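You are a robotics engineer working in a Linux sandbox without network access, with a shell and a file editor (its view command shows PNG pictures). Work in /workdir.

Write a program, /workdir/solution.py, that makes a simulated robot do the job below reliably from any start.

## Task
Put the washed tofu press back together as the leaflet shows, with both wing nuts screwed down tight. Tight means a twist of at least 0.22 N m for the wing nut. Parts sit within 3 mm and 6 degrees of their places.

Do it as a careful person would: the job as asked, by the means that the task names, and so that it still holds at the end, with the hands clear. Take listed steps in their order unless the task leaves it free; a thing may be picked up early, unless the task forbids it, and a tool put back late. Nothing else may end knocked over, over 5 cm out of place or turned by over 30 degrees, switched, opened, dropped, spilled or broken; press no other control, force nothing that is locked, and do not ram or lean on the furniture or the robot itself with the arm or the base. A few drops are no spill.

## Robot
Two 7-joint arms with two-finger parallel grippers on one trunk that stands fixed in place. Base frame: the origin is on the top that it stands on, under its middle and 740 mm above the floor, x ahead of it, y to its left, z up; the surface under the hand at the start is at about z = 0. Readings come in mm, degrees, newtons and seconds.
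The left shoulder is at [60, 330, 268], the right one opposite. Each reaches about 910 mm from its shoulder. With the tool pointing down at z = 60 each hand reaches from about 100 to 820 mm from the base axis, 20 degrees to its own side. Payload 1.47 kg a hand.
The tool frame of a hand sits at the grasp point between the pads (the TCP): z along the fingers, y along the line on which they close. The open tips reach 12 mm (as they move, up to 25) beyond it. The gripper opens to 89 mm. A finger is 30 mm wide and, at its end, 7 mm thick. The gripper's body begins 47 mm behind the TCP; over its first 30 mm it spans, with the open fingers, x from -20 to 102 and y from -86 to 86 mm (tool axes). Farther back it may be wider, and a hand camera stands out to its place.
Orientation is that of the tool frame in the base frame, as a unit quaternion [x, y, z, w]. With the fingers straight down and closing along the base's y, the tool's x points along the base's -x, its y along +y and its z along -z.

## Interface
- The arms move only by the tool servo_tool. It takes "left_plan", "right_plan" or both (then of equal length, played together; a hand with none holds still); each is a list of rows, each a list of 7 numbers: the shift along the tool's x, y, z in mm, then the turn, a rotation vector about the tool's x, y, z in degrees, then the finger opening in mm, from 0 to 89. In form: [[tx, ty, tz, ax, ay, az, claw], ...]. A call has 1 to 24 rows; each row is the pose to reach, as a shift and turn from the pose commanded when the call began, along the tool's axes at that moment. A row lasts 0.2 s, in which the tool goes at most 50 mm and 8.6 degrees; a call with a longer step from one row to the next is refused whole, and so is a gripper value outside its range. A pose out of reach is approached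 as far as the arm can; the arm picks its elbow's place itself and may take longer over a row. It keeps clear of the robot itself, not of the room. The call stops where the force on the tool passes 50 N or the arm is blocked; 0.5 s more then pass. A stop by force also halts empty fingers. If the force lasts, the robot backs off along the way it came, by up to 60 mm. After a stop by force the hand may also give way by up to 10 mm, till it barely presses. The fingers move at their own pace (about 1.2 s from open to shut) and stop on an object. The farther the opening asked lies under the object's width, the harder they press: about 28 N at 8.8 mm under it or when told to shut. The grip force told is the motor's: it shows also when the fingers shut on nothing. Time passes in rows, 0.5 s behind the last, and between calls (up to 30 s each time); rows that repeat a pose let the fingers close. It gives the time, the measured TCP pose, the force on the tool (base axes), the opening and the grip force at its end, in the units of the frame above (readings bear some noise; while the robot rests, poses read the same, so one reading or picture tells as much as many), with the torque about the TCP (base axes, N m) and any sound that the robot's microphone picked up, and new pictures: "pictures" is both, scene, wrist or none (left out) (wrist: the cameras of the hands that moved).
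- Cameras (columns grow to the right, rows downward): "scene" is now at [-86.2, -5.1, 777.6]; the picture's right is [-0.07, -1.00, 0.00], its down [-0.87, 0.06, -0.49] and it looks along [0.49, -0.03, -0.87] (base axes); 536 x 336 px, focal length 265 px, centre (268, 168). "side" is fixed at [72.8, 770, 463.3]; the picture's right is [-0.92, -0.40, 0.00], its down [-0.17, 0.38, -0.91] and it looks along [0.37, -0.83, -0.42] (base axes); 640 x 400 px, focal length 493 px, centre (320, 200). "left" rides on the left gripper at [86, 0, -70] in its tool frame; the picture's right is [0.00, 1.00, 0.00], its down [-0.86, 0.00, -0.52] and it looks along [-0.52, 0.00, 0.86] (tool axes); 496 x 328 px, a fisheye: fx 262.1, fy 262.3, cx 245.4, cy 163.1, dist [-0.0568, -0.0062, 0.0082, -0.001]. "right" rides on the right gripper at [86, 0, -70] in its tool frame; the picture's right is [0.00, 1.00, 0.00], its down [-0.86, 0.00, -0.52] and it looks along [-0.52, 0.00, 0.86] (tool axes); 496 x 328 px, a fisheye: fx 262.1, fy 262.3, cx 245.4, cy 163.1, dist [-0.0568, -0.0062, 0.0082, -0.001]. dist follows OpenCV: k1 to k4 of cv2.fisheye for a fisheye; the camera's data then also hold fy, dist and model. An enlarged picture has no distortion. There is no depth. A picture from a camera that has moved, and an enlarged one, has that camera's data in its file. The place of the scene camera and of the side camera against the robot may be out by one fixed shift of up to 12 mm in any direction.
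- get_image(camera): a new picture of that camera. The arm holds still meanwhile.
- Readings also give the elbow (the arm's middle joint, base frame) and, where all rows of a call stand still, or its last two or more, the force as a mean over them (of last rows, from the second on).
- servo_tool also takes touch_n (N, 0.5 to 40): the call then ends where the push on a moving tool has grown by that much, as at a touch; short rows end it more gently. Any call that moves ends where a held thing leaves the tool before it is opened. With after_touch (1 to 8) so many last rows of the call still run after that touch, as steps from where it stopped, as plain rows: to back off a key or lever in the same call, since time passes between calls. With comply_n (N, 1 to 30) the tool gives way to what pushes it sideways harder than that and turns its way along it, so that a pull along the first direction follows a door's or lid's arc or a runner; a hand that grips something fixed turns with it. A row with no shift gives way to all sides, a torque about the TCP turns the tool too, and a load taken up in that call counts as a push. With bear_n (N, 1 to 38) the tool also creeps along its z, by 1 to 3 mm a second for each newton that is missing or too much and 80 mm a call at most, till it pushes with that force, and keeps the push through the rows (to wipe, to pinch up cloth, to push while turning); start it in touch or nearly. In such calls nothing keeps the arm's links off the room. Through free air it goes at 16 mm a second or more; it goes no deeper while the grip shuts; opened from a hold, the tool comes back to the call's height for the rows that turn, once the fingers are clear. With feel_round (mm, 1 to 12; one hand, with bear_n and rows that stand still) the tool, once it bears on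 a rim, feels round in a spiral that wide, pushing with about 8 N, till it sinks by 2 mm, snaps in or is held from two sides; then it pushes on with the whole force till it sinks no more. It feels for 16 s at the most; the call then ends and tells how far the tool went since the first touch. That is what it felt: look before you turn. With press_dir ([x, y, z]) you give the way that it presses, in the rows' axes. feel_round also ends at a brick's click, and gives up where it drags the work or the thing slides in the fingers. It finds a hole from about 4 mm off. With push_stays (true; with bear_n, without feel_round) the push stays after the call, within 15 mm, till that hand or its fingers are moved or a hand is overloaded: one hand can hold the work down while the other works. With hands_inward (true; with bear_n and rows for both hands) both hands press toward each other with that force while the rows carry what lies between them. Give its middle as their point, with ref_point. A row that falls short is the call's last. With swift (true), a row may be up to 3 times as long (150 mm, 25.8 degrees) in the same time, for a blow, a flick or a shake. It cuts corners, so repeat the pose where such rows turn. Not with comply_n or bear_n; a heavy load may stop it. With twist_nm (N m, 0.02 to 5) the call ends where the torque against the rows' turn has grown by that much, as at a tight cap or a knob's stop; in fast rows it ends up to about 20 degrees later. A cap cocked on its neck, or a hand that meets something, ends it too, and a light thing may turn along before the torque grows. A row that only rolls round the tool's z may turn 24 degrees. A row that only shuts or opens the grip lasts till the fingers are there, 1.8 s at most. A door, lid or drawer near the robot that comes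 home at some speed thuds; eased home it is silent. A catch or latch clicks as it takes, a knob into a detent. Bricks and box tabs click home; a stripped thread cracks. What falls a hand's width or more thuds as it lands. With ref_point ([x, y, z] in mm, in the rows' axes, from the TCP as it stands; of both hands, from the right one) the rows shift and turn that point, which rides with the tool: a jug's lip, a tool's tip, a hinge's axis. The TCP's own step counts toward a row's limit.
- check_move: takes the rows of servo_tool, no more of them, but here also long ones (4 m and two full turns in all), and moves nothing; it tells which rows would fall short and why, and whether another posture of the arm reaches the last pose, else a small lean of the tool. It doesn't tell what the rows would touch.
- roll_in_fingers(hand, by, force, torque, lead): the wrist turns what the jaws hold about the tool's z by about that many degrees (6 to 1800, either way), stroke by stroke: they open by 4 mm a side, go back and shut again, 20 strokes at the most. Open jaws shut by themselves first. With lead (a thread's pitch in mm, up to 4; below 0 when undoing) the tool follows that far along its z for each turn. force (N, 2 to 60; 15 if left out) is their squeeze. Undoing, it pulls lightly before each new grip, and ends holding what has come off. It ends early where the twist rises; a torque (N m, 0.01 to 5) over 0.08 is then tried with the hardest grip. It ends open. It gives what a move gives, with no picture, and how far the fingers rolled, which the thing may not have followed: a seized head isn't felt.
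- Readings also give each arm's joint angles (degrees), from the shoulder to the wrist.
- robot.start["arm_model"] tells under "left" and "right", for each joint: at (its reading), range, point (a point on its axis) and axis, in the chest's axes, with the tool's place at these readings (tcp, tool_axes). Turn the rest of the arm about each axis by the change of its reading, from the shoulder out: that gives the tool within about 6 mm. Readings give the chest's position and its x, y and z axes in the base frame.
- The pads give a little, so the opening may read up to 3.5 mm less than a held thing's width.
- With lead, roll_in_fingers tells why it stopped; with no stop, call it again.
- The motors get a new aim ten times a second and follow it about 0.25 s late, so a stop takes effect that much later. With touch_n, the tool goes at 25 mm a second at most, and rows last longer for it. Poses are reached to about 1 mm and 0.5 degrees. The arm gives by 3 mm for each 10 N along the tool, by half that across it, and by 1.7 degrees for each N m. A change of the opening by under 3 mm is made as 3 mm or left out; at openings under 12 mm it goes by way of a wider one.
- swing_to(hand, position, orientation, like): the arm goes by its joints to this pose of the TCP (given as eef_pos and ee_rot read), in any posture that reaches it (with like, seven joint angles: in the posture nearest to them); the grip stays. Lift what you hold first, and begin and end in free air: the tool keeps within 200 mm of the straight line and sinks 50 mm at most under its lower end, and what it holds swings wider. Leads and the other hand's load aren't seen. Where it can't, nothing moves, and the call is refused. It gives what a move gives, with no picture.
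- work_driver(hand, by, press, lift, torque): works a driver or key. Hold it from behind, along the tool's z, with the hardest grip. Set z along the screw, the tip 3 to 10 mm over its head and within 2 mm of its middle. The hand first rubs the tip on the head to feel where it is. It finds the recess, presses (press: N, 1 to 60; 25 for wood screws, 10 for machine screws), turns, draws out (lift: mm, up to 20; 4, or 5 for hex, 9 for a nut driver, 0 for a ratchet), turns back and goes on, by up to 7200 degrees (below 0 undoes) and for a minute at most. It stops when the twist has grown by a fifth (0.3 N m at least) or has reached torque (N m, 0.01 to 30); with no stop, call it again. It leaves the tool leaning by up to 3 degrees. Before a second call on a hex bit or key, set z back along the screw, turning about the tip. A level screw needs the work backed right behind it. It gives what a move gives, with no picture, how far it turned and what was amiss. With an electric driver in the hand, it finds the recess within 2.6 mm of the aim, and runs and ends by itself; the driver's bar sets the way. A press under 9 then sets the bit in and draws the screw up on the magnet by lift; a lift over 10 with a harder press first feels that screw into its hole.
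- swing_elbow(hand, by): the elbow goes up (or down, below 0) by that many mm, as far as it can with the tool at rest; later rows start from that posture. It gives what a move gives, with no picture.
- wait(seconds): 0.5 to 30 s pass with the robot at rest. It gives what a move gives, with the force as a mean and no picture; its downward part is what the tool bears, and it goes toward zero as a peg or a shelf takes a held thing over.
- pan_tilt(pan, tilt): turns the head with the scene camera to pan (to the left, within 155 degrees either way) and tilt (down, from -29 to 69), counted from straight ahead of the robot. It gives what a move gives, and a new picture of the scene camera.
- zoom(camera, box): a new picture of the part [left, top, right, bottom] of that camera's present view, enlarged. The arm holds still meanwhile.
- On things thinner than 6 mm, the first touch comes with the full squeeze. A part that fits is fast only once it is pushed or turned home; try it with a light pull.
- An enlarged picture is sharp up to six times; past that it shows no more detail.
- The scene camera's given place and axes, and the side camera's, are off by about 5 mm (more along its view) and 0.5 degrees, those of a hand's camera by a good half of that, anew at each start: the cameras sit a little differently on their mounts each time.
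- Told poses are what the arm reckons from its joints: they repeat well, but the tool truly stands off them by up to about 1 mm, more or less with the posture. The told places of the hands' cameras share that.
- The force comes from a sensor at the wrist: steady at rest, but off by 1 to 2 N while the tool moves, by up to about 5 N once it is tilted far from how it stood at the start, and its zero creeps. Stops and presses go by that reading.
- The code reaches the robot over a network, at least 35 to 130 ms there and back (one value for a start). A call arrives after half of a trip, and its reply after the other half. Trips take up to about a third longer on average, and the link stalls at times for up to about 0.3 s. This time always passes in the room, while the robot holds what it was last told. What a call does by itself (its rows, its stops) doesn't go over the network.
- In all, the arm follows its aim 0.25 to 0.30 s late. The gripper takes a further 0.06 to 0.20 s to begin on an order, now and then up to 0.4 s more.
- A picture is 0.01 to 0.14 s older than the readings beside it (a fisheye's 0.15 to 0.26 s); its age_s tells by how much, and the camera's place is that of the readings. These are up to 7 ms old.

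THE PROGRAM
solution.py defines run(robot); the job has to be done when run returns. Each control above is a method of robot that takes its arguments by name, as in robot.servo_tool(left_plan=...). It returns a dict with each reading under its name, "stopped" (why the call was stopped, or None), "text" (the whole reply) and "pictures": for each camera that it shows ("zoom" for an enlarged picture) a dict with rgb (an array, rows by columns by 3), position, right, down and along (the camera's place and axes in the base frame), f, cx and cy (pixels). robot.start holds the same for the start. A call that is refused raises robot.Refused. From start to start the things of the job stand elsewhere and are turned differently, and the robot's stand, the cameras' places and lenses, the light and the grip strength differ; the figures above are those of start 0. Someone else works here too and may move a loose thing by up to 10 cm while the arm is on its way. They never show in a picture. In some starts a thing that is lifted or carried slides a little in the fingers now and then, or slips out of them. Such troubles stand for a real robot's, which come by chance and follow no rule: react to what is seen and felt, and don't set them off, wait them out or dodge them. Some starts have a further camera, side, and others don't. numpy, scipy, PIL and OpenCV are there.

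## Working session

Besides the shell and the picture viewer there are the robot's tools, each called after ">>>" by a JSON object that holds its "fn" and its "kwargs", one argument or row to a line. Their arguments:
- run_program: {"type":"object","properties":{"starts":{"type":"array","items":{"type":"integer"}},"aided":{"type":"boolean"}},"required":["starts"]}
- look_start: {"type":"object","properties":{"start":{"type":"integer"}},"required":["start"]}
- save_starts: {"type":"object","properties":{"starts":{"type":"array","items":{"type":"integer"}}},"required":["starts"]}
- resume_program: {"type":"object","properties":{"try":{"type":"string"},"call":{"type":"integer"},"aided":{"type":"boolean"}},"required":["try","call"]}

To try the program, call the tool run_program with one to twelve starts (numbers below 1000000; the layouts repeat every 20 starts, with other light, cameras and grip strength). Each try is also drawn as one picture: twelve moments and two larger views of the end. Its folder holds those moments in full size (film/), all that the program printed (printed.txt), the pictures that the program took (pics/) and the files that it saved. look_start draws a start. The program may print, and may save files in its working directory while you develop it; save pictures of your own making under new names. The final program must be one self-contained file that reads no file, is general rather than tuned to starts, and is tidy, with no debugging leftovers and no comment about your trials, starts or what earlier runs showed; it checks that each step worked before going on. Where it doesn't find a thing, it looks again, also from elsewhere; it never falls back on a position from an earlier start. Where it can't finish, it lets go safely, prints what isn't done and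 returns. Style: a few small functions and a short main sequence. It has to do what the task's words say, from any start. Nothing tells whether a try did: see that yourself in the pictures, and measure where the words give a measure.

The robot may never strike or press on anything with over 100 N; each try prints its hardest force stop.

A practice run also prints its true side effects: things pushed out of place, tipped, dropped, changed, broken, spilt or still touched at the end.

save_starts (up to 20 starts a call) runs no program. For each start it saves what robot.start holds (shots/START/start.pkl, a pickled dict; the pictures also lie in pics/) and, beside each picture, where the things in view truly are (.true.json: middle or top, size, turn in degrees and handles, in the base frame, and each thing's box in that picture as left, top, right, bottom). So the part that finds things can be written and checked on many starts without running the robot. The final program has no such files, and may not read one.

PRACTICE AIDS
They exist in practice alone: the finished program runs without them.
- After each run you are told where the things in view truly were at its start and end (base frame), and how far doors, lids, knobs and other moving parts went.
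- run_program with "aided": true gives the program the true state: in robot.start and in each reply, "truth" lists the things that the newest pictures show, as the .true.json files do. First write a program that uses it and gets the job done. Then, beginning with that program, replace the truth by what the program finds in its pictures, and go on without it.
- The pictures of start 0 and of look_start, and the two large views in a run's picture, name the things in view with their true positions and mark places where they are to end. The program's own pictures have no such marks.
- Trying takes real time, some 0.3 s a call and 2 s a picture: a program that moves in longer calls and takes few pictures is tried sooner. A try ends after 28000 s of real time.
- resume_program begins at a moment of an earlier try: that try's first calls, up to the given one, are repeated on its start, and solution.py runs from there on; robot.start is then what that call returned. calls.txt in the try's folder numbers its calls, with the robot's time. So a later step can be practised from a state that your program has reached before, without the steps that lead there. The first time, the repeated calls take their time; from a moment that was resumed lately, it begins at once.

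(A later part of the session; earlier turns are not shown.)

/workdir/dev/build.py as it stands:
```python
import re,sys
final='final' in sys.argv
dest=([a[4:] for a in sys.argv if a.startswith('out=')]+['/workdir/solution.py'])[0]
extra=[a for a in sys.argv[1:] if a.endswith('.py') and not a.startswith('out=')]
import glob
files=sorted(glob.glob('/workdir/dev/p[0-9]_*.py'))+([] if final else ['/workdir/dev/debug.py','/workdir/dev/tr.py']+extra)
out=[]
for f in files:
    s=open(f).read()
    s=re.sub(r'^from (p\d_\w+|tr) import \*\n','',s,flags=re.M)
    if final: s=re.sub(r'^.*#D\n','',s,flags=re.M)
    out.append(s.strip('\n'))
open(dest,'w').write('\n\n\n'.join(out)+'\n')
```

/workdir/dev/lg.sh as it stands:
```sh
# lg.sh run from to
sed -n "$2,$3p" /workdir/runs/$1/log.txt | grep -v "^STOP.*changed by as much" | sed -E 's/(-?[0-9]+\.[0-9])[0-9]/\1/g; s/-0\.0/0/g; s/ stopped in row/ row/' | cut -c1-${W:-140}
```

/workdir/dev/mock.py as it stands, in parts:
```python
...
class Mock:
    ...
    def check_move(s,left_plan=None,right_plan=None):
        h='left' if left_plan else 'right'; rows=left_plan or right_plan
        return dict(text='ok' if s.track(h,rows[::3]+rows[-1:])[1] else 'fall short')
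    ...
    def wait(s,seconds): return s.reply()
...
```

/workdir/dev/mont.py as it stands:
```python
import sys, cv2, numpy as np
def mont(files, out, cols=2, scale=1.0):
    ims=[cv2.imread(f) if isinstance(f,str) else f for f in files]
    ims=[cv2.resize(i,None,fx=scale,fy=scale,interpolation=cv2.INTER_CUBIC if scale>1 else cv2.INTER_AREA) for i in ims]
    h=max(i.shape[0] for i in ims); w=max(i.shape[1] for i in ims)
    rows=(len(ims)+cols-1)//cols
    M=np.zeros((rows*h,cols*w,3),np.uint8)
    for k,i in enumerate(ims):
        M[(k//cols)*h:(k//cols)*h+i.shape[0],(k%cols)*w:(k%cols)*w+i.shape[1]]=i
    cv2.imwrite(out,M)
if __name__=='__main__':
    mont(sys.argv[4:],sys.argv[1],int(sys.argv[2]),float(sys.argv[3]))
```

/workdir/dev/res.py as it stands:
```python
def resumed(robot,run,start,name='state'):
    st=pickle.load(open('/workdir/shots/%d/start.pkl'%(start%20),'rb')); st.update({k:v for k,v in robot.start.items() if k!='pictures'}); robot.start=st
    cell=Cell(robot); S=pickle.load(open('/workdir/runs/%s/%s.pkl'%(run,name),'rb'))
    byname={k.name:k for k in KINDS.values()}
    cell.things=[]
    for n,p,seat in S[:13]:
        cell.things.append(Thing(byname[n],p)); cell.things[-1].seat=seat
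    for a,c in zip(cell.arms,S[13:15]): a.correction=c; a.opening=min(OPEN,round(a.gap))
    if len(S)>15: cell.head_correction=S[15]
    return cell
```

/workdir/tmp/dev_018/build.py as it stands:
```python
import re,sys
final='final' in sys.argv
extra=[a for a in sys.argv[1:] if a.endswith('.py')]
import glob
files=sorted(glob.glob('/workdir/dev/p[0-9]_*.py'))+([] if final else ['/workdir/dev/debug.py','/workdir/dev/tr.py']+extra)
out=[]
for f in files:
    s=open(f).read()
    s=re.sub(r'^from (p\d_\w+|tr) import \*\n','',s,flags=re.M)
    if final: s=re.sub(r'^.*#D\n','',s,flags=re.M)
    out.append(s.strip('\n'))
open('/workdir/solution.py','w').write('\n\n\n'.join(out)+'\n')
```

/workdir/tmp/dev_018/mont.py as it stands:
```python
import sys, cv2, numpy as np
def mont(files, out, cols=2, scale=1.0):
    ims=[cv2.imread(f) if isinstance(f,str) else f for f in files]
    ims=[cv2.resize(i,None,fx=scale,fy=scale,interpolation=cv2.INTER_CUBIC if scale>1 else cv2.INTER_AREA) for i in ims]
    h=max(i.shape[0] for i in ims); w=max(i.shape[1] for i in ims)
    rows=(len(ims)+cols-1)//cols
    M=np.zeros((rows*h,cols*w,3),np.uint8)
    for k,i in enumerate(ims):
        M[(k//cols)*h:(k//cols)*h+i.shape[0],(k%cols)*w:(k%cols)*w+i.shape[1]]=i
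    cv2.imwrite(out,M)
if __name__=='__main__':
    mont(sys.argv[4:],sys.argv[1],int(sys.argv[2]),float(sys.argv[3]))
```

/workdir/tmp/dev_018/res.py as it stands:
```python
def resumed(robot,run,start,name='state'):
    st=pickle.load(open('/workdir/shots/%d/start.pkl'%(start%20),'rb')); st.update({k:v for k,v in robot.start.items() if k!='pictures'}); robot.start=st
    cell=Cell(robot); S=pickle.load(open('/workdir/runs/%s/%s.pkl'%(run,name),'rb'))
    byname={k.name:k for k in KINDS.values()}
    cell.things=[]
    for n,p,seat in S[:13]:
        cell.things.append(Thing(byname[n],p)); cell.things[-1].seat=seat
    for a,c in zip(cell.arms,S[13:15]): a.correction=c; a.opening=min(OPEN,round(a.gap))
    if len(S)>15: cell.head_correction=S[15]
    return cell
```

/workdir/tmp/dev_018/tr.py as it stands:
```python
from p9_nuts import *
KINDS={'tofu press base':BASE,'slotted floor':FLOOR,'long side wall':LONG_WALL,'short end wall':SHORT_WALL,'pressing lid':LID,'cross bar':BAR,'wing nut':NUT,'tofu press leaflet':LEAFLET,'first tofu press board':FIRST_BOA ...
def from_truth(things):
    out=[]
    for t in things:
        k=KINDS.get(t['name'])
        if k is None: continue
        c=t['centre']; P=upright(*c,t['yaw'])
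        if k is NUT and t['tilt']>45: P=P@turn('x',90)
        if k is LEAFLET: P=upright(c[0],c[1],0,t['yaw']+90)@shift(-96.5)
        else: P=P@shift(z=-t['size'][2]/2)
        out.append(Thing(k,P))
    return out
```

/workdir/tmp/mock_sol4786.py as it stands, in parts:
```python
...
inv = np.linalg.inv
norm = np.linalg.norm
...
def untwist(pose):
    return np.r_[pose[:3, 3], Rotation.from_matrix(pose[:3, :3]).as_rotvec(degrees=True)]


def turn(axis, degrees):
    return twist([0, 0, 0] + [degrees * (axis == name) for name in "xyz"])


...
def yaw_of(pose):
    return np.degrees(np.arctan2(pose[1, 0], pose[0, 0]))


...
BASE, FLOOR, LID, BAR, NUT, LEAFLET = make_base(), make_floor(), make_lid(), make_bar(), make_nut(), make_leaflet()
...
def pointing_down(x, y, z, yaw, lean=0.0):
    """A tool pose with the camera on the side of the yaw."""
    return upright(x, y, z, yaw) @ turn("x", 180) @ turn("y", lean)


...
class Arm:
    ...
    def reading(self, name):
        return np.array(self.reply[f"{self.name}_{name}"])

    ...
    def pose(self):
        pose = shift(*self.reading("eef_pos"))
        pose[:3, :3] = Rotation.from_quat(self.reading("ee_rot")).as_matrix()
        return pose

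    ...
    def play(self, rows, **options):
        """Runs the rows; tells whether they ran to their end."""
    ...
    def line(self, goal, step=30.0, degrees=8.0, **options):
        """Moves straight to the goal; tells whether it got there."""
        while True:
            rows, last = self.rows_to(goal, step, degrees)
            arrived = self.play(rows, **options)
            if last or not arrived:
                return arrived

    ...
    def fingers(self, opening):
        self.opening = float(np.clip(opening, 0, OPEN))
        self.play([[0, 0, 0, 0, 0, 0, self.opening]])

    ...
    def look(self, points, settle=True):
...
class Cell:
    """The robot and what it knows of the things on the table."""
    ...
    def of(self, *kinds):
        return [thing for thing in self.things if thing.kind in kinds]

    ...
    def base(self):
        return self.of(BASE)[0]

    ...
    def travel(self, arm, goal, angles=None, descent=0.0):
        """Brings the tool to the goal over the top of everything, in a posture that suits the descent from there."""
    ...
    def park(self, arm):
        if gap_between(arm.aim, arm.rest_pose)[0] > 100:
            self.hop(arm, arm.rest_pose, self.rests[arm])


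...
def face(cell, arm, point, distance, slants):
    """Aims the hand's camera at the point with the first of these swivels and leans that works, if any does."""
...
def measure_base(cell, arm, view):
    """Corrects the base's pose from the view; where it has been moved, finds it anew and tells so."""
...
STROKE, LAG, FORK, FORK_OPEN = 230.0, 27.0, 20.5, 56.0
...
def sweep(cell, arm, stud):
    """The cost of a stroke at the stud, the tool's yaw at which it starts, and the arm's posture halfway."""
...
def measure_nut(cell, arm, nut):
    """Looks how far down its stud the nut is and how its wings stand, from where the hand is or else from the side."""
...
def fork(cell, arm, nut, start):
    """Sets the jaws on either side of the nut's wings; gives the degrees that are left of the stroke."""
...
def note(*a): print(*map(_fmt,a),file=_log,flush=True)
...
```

```bash
cd /workdir; grep SAVED runs/022_start8/log.txt | tail -4; grep -n "^steps" runs/022_start8/log.txt | cut -c1-150; n=$(grep -n "^steps" runs/022_start8/log.txt | head -1 | cut -d: -f1); W=120 bash dev/lg.sh 022_start8 $((n-12)) $((n+8)) | grep -v "  step"
```

```text
SAVED state6 lid t 518.40
SAVED state7 cross bar t 557.60
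SAVED state8 nut t 774.00
SAVED state9 nut t 1038.40
333:steps -0.02 [0.00 0.05 0.06 0.00 -0.01 0.01 0.02 0.00 0.00 0.03 0.00 0.04 0.00 0.03 0.02 0.00] 96.02
337:steps -0.02 [0.00 0.27] 33.61
358:steps -0.01 [0.00 -0.01 -0.01 0.00 -0.01 0.00 0.08 0.00 0.03 0.07 -0.01 0.01 0.02 0.03 0.09 -0.01] 65.46
377:steps -0.01 [0.00 -0.02 0.03 0.10 0.19 -0.01 0.04 -0.01 -0.01 0.03 -0.01 -0.01 0.02 0.11 -0.01 0.00] 62.20
382:steps -0.02 [0.00 0.54] 34.03
401:steps -0.02 [0.00 0.00 0.05 0.16 0.23 0.26 0.31 -0.01 0.03 0.09 -0.01 0.05 0.14 0.52] 53.11
406:steps -0.02 [0.00 0.49] 33.49
418:steps -0.02 [0.00 0.12 -0.01 0.10 0.00 0.07 0.63] 44.50
423:steps -0.02 [0.00 0.39] 35.94
steps 0 [0.0 0.0 0.0 0.0 0 0.0 0.0 0.0 0.0 0.0 0.0 0.0 0.0 0.0 0.0 0.0] 96.0
#158 nut 0.8 117.8 [2.0 0.6 -0.3 -0.1 -1.4 2.2]
turn 142.3 0.1 row 5 (left hand): the torque grew by the amount  146.9 0.4 [-0.5 0.5 0.1] [-0.1 0  0.1] 18.8
steps 0 [0.0 0.2] 33.6
#159 nut 0.9 118.2 [0.4 -0.2 0.3 -0.1 -1.4 0.6]
SAVED state9 nut t 1038.4
#160 nut 0.8 118.3 [-0.9 -0.1 0.2 0 -0.7 -2.5]
turn 206.4 0.1 row 6 (left hand): the torque grew by the amount  148.4 55.4 [-2.8 -1.7 0.3] [0 -0.1  0.1] 17.2
```

```bash
cd /workdir/dev; awk '$2>1036 && $2<1041' ../runs/022_start8/calls.txt; cat > x7.py <<'E'
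def run(robot):
    cell=resumed(robot,'022_start8',8,'state9')
    L=cell.arms[0]; arm=L
    nuts=sorted(cell.of(NUT),key=lambda n:-norm((n.pose-L.aim)[:2,3]))
    for nut in nuts:
        start=sweep(cell,arm,nut.pose)[1]
        left=fork(cell,arm,nut,start)
        arm.fingers(8)
        idle=arm.reading('wrist_torque')[2]; y0=yaw_of(arm.pose); note('left',left,idle,arm.gap,arm.reading('force'))
        out=[];high=0
        for k in range(32):
            arm.play([[0,0,0,0,0,2,8]]*2)
            t=arm.reading('wrist_torque')[2]-idle
            out.append('%.0f:%.2f(%.0f)'%((y0-yaw_of(arm.pose)+20)%360-20,t,arm.gap))
            high+=t>.45
            if high>4: break
        note(*out)
        arm.reply=robot.wait(seconds=2); note('after wait',arm.reading('wrist_torque')[2]-idle,arm.reading('force'))
        nut.pose=nut.pose@turn('z',-max(0,(y0-yaw_of(arm.pose)+20)%360-20-15))
        arm.fingers(FORK_OPEN); note('open',arm.reading('wrist_torque')[2])
        measure_nut(cell,arm,nut)
        b=cell.base.pose
        face(cell,arm,cell.base.pose[:3,3],330,[(0,0),(40,0)]); measure_base(cell,arm,arm.look(cell.base.outline))
    cell.travel(L,pointing_down(380,250,300,160-15))
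    note(L.angles)
    for sign in (1,-1):
      for wrap in (0,1):
        rows=[[0,0,0,0,0,sign*((a+180)%360-180 if wrap else a),89] for a in range(25,301,25)]
        note(sign,wrap,robot.check_move(left_plan=rows)['text'][:200])
    for goal in ((250,330,100,0),(500,0,200,0),(300,-200,150,-40),(400,330,300,0),(250,500,200,40)):
        L.line(pointing_down(*goal),45); note(goal,L.angles)
E
python3 build.py res.py x7.py
```

```text
799 1037.3 s servo_tool
800 1038.4 s wait
801 1038.4 s zoom
802 1039.7 s servo_tool
803 1039.9 s check_move
804 1040.9 s servo_tool
```

>>> {"fn": "resume_program", "kwargs": {
  "try": "022_start8",
  "call": 801
}}

```text
start 8: the program crashed; ended at 1030 s after 1 calls; force stops 0; side effects: none; picture: runs/024_start8/film.png
truly, at the start (base frame, mm): tofu press base middle [270.0, 38.0, 68.0], turned 165.0 degrees; slotted floor middle [285.0, 273.0, 23.0], turned -116.0 degrees; long side wall middle [371.0, 326.0, 38.0], turned -85.0 degrees; short end wall middle [289.0, -154.0, 36.0], turned 2.0 degrees; long side wall middle [451.0, 332.0, 38.0], turned -85.0 degrees; short end wall middle [292.0, -219.0, 36.0], turned 2.0 degrees; pressing lid middle [406.0, -230.0, 41.0], turned 93.0 degrees; cross bar middle [477.0, -234.0, 24.0], turned 91.0 degrees; wing nut middle [209.0, 431.0, 17.0], turned -86.0 degrees; wing nut middle [302.0, -265.0, 17.0], turned -33.0 degrees; tofu press leaflet middle [626.0, 60.0, 133.0], turned -90.0 degrees; first tofu press board middle [356.0, 324.0, 9.0], turned -85.0 degrees; second tofu press board middle [358.0, -246.0, 9.0], turned -88.0 degrees
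truly, at the end (base frame, mm): tofu press base middle [270.0, 38.0, 68.0], turned 165.0 degrees; slotted floor middle [270.0, 38.0, 30.0], turned 165.0 degrees; long side wall middle [280.0, 74.0, 49.0], turned -15.0 degrees; short end wall middle [344.0, 18.0, 52.0], turned 75.0 degrees; long side wall middle [260.0, 2.0, 49.0], turned 165.0 degrees; short end wall middle [197.0, 59.0, 52.0], turned -105.0 degrees; pressing lid middle [271.0, 37.0, 69.0], turned 164.0 degrees; cross bar middle [270.0, 39.0, 110.0], turned 165.0 degrees; wing nut middle [70.0, 30.0, 11.0], turned 31.0 degrees; wing nut middle [370.0, 11.0, 129.0], turned -133.0 degrees; first tofu press board middle [356.0, 324.0, 9.0], turned -85.0 degrees; second tofu press board middle [358.0, -246.0, 9.0], turned -88.0 degrees
Traceback (most recent call last):
  File "solution.py", line 2207, in run
    left=fork(cell,arm,nut,start)
  File "solution.py", line 1972, in fork
    cell.travel(arm, raised(astride(), 30))
    ~~~~~~~~~~~^^^^^^^^^^^^^^^^^^^^^^^^^^^^
  File "solution.py", line 1132, in travel
    self.hop(arm, goal, angles)
    ~~~~~~~~^^^^^^^^^^^^^^^^^^^
  File "solution.py", line 1120, in hop
    raise NoWay(f"the {arm.name} arm has no free way")
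<run_path>.NoWay: the left arm has no free way
```

```bash
cd /workdir/dev; python3 - <<'E'
s=open('res.py').read()
s=s.replace("st.update({k:v for k,v in robot.start.items() if k!='pictures'})","st.update({k:v for k,v in robot.wait(seconds=0.5).items() if k!='pictures'})")
open('res.py','w').write(s)
s=open('x7.py').read()
s=s.replace("for nut in nuts:","for nut in nuts[1:]*2:")
open('x7.py','w').write(s)
E
python3 build.py res.py x7.py
```

```text
(no output)
```

>>> {"fn": "resume_program", "kwargs": {
  "try": "022_start8",
  "call": 801
}}

```text
start 8: the program crashed; ended at 1031 s after 2 calls; force stops 0; side effects: none; picture: runs/025_start8/film.png
truly, at the start (base frame, mm): tofu press base middle [270.0, 38.0, 68.0], turned 165.0 degrees; slotted floor middle [285.0, 273.0, 23.0], turned -116.0 degrees; long side wall middle [371.0, 326.0, 38.0], turned -85.0 degrees; short end wall middle [289.0, -154.0, 36.0], turned 2.0 degrees; long side wall middle [451.0, 332.0, 38.0], turned -85.0 degrees; short end wall middle [292.0, -219.0, 36.0], turned 2.0 degrees; pressing lid middle [406.0, -230.0, 41.0], turned 93.0 degrees; cross bar middle [477.0, -234.0, 24.0], turned 91.0 degrees; wing nut middle [209.0, 431.0, 17.0], turned -86.0 degrees; wing nut middle [302.0, -265.0, 17.0], turned -33.0 degrees; tofu press leaflet middle [626.0, 60.0, 133.0], turned -90.0 degrees; first tofu press board middle [356.0, 324.0, 9.0], turned -85.0 degrees; second tofu press board middle [358.0, -246.0, 9.0], turned -88.0 degrees
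truly, at the end (base frame, mm): tofu press base middle [270.0, 38.0, 68.0], turned 165.0 degrees; slotted floor middle [270.0, 38.0, 30.0], turned 165.0 degrees; long side wall middle [280.0, 74.0, 49.0], turned -15.0 degrees; short end wall middle [344.0, 18.0, 52.0], turned 75.0 degrees; long side wall middle [260.0, 2.0, 49.0], turned 165.0 degrees; short end wall middle [197.0, 59.0, 52.0], turned -105.0 degrees; pressing lid middle [271.0, 37.0, 69.0], turned 164.0 degrees; cross bar middle [270.0, 39.0, 110.0], turned 165.0 degrees; wing nut middle [70.0, 30.0, 11.0], turned 31.0 degrees; wing nut middle [370.0, 11.0, 129.0], turned -133.0 degrees; first tofu press board middle [356.0, 324.0, 9.0], turned -85.0 degrees; second tofu press board middle [358.0, -246.0, 9.0], turned -88.0 degrees
Traceback (most recent call last):
  File "solution.py", line 2207, in run
    left=fork(cell,arm,nut,start)
  File "solution.py", line 1972, in fork
    cell.travel(arm, raised(astride(), 30))
    ~~~~~~~~~~~^^^^^^^^^^^^^^^^^^^^^^^^^^^^
  File "solution.py", line 1132, in travel
    self.hop(arm, goal, angles)
    ~~~~~~~~^^^^^^^^^^^^^^^^^^^
  File "solution.py", line 1120, in hop
    raise NoWay(f"the {arm.name} arm has no free way")
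<run_path>.NoWay: the left arm has no free way
```

```bash
cd /workdir/runs; cut -c1-600 025_start8/log.txt
```

```text
(no output)
```

```bash
cd /workdir/dev; sed -i "s/^    for nut in nuts\[1:\]\*2:/    note(L.aim[:3,3],L.angles,L.gap,cell.arms[1].aim[:3,3],*[n.pose[:3,3] for n in nuts])\n&/" x7.py; python3 build.py res.py x7.py
```

```text
(no output)
```

>>> {"fn": "resume_program", "kwargs": {
  "try": "022_start8",
  "call": 801
}}

```text
start 8: the program crashed; ended at 1031 s after 2 calls; force stops 0; side effects: none; picture: runs/026_start8/film.png
truly, at the start (base frame, mm): tofu press base middle [270.0, 38.0, 68.0], turned 165.0 degrees; slotted floor middle [285.0, 273.0, 23.0], turned -116.0 degrees; long side wall middle [371.0, 326.0, 38.0], turned -85.0 degrees; short end wall middle [289.0, -154.0, 36.0], turned 2.0 degrees; long side wall middle [451.0, 332.0, 38.0], turned -85.0 degrees; short end wall middle [292.0, -219.0, 36.0], turned 2.0 degrees; pressing lid middle [406.0, -230.0, 41.0], turned 93.0 degrees; cross bar middle [477.0, -234.0, 24.0], turned 91.0 degrees; wing nut middle [209.0, 431.0, 17.0], turned -86.0 degrees; wing nut middle [302.0, -265.0, 17.0], turned -33.0 degrees; tofu press leaflet middle [626.0, 60.0, 133.0], turned -90.0 degrees; first tofu press board middle [356.0, 324.0, 9.0], turned -85.0 degrees; second tofu press board middle [358.0, -246.0, 9.0], turned -88.0 degrees
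truly, at the end (base frame, mm): tofu press base middle [270.0, 38.0, 68.0], turned 165.0 degrees; slotted floor middle [270.0, 38.0, 30.0], turned 165.0 degrees; long side wall middle [280.0, 74.0, 49.0], turned -15.0 degrees; short end wall middle [344.0, 18.0, 52.0], turned 75.0 degrees; long side wall middle [260.0, 2.0, 49.0], turned 165.0 degrees; short end wall middle [197.0, 59.0, 52.0], turned -105.0 degrees; pressing lid middle [271.0, 37.0, 69.0], turned 164.0 degrees; cross bar middle [270.0, 39.0, 110.0], turned 165.0 degrees; wing nut middle [70.0, 30.0, 11.0], turned 31.0 degrees; wing nut middle [370.0, 11.0, 129.0], turned -133.0 degrees; first tofu press board middle [356.0, 324.0, 9.0], turned -85.0 degrees; second tofu press board middle [358.0, -246.0, 9.0], turned -88.0 degrees
Traceback (most recent call last):
  File "solution.py", line 2208, in run
    left=fork(cell,arm,nut,start)
  File "solution.py", line 1972, in fork
    cell.travel(arm, raised(astride(), 30))
    ~~~~~~~~~~~^^^^^^^^^^^^^^^^^^^^^^^^^^^^
  File "solution.py", line 1132, in travel
    self.hop(arm, goal, angles)
    ~~~~~~~~^^^^^^^^^^^^^^^^^^^
  File "solution.py", line 1120, in hop
    raise NoWay(f"the {arm.name} arm has no free way")
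<run_path>.NoWay: the left arm has no free way
```

```bash
cd /workdir/runs; cut -c1-600 026_start8/log.txt
```

```text
[163 66 162] [170 -116 -54 148 -72 131 -175] 56.00 [0.10 -729 240] [369 10.58 118] [170 65 118]
```

```bash
cd /workdir; n=$(grep -n "^SHORT" runs/022_start2/log.txt | head -1 | cut -d: -f1); sed -n "$((n-22)),$((n+4))p" runs/022_start2/log.txt | cut -c1-170; python3 dev/mont.py tmp/m.png 2 1.2 runs/022_start2/d016.png runs/022_start15/d172.png
```

```text
locate wing nut 0.39 [288 403 17.54] -123.77 123.29
#12 pick_out
plan slotted floor left 13.13 [-6.00 0.00 23 0.00 180 0.00] [-0.36 3.97 -30 155 -157 -29 31] False
#13 refind slotted floor 0.97 [0.65 -0.29 0.23 -0.56 -0.36 -0.25]
plan slotted floor left 13.02 [-6.00 0.00 23 0.00 180 0.00] [-0.53 3.30 -30 155 -157 -29 31] False
down None [0.23 -0.21 -0.21]
grip 58.00 [-0.10 0.10 1.00]
STOP t 136.40 stopped in row 1 (left hand): the held thing left the tool; the commanded pose is now the measured one
TROUBLE the slotted floor slipped out
locate slotted floor 0.98 [246 367 12.89] 82.61 10.26
#14 pick_out
plan slotted floor left 12.56 [18.00 0.00 23 0.00 180 0.00] [-5.77 7.30 -30 152 -156 -30 24] False
#15 refind slotted floor 0.98 [0.69 -0.35 0.22 -0.67 -0.21 -0.22]
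plan slotted floor left 12.97 [-6.00 0.00 23 0.00 180 0.00] [-0.67 3.44 -30 155 -157 -29 31] False
down None [0.91 0.11 -0.49]
grip 58.00 [-0.20 0.10 0.60]
swing refused [-17.80 -14.70 -7.40 149 -170 -49 51] [55 -4.89 -0.15 132 -0.02 53 33]
swing refused [-17.80 -14.70 -7.40 149 -170 -49 51] [18.64 -9.80 -3.77 141 -85 1.83 42]
swing refused [-2.90 -12.30 -2.80 146 -126 -24 44] [18.64 -9.80 -3.77 141 -85 1.83 42]
#16 hold 0.95 [0.50 0.08 -0.04 0.28 -0.45 0.20]
#17 base 0.86 [0.73 0.63 0.28 0.06 0.08 0.24]
error [-0.80 -0.30 126 0.46 -0.89 -0.11]
SHORT left 5.73 1.70 [53 6.70 2.50 140 -3.00 32 36] t: 182.4
left_eef_pos: [304.7, -17.7, 66.5]
left_ee_rot: [0.982, -0.187, 0.021, 0.005]
left_force: [0.4, 0.7, 7.5]
left_wrist_torque: [-0.33, -0.63, 0.09]
```

View /workdir/tmp/m.png

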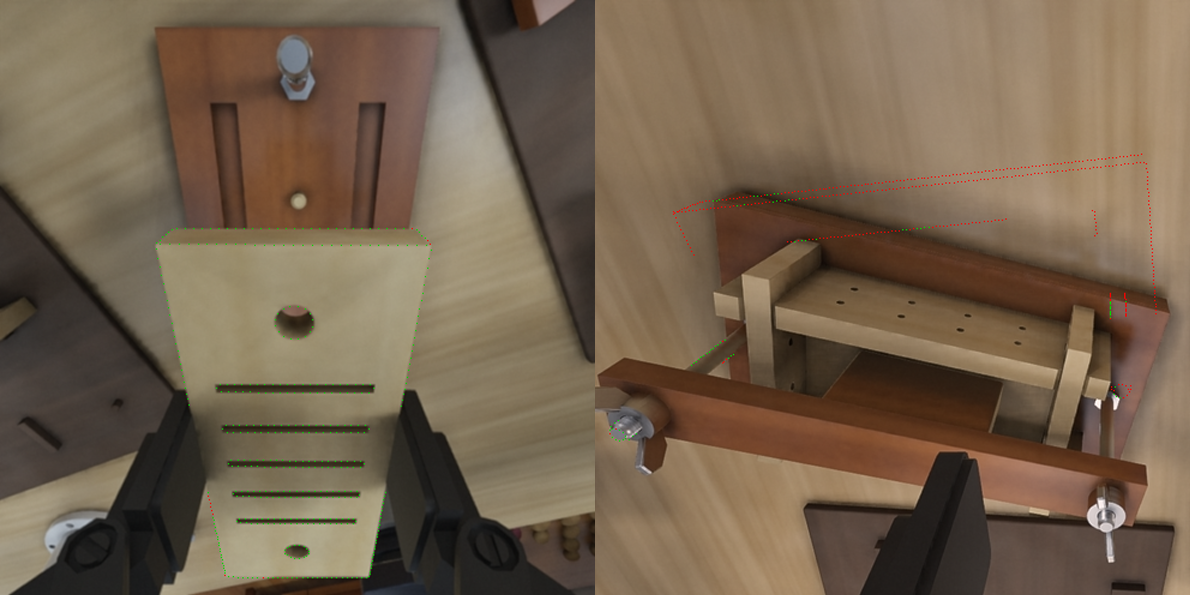

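```bash
cd /workdir/dev; cat > x7.py <<'E'
def run(robot):
    cell=Cell(robot); L,R=cell.arms
    cell.park(R)
    cell.travel(L,pointing_down(400,330,300,150))
    note(L.angles)
    for sign in (1,-1):
      for wrap in (0,1):
        rows=[[0,0,0,0,0,sign*((a+180)%360-180 if wrap else a),89] for a in range(25,301,25)]
        note(sign,wrap,robot.check_move(left_plan=rows)['text'][:200])
    poses=[pointing_down(400,330,300,150-a,a/8) for a in range(25,301,25)]
    note('lean',robot.check_move(left_plan=[[*untwist(inv(L.aim)@p).tolist(),89] for p in poses])['text'][:200])
    poses=[pointing_down(400,330,300,150-a,a/8) for a in range(8,193,8)]
    try:
        L.play([[*untwist(inv(L.aim)@p).tolist(),89] for p in poses]); note('played',L.angles)
    except Trouble as t: note(t)
    for goal in ((400,330,300,0),(250,330,130,0),(230,330,130,0),(500,0,300,0),(300,-200,250,-40),(400,330,300,0),(250,500,200,40),(100,200,250,-40),(400,330,300,0)):
        ok=L.line(pointing_down(*goal),45); note(goal,ok,L.angles)
E
python3 build.py x7.py
```

```text
(no output)
```

>>> {"fn": "run_program", "kwargs": {
  "starts": [2]
}}

```text
start 2: the program ran to its end; ended at 39 s after 19 calls; force stops 0; side effects: none; picture: runs/027_start2/film.png
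truly, at the start (base frame, mm): tofu press base middle [297.0, -13.0, 68.0], turned 158.0 degrees; slotted floor middle [246.0, 369.0, 19.0], turned -98.0 degrees; long side wall middle [338.0, 267.0, 38.0], turned -87.0 degrees; short end wall middle [220.0, -220.0, 36.0], turned 13.0 degrees; long side wall middle [418.0, 271.0, 38.0], turned -87.0 degrees; short end wall middle [234.0, -284.0, 36.0], turned 13.0 degrees; pressing lid middle [342.0, -368.0, 41.0], turned 113.0 degrees; cross bar middle [413.0, -274.0, 24.0], turned -77.0 degrees; wing nut middle [57.0, 227.0, 9.0], turned -156.0 degrees; wing nut middle [226.0, -350.0, 17.0], turned -30.0 degrees; tofu press leaflet middle [585.0, 10.0, 133.0], turned -90.0 degrees; first tofu press board middle [323.0, 266.0, 9.0], turned -87.0 degrees; second tofu press board middle [304.0, -298.0, 9.0], turned -77.0 degrees
truly, at the end (base frame, mm): tofu press base middle [297.0, -13.0, 68.0], turned 158.0 degrees; slotted floor middle [246.0, 369.0, 19.0], turned -98.0 degrees; long side wall middle [338.0, 267.0, 38.0], turned -87.0 degrees; short end wall middle [220.0, -220.0, 36.0], turned 13.0 degrees; long side wall middle [418.0, 271.0, 38.0], turned -87.0 degrees; short end wall middle [234.0, -284.0, 36.0], turned 13.0 degrees; pressing lid middle [342.0, -368.0, 41.0], turned 113.0 degrees; cross bar middle [413.0, -274.0, 24.0], turned -77.0 degrees; wing nut middle [57.0, 227.0, 9.0], turned -156.0 degrees; wing nut middle [226.0, -350.0, 17.0], turned -30.0 degrees; first tofu press board middle [323.0, 266.0, 9.0], turned -87.0 degrees; tofu press leaflet middle [585.0, 10.0, 133.0], turned -90.0 degrees
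```

```bash
cd /workdir/runs; cut -c1-300 027_start2/log.txt
```

```text
[-5.20 -27 4.20 131 2.10 76 148]
1 0 every row is in reach
1 1 left hand would fall short: row 8, 9, 10 (row 8: the arm would meet the robot's body; short by 0.0 mm and 56.0 degrees; another posture of the arm reaches the last pose)
-1 0 left hand would fall short: row 5, 6, 7, 8, 9, 10, 11, 12 (row 5: the arm would meet the robot's body; short by 0.0 mm and 20.0 degrees; another posture of the arm reaches the last pose)
-1 1 left hand would fall short: row 5, 6, 7, 8 (row 5: the arm would meet the robot's body; short by 0.0 mm and 20.0 degrees; another posture of the arm reaches the last pose)
lean left hand would fall short: row 8, 9, 10, 11 (row 8: the arm would meet the robot's body; short by 0.0 mm and 57.0 degrees; another posture of the arm reaches the last pose)
played [40 -55 -38 146 -20 61 -26]
(400, 330, 300, 0) True [33 -30 -26 130 -13.30 78 13.30]
(250, 330, 130, 0) True [21 -64 -24 176 -23 68 19.00]
(230, 330, 130, 0) True [18.80 -72 -22 178 -22 74 18.40]
(500, 0, 300, 0) True [43 14.80 -7.10 87 1.70 79 36]
(300, -200, 250, -40) True [62 22 4.30 85 -1.60 74 27]
(400, 330, 300, 0) True [33 -31 -26 130 -13.00 78 13.30]
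(250, 500, 200, 40) True [1.30 -56 -36 156 -30 75 27]
SHORT left 126.38 30.36 [-6.50 -90 7.40 166 7.40 105 -14.30] t: 37.0
left_eef_pos: [155.5, 312.1, 232.0]
left_ee_rot: [0.996, -0.084, -0.002, -0.002]
left_force: [0.1, 0.0, -0.1]
left_wrist_torque: [-0.01, 0.01, 0.0]
left
(100, 200, 250, -40) False [-6.50 -90 7.40 166 7.40 105 -14.30]
(400, 330, 300, 0) True [-16.00 -28 13.00 130 6.30 77 -6.30]
```

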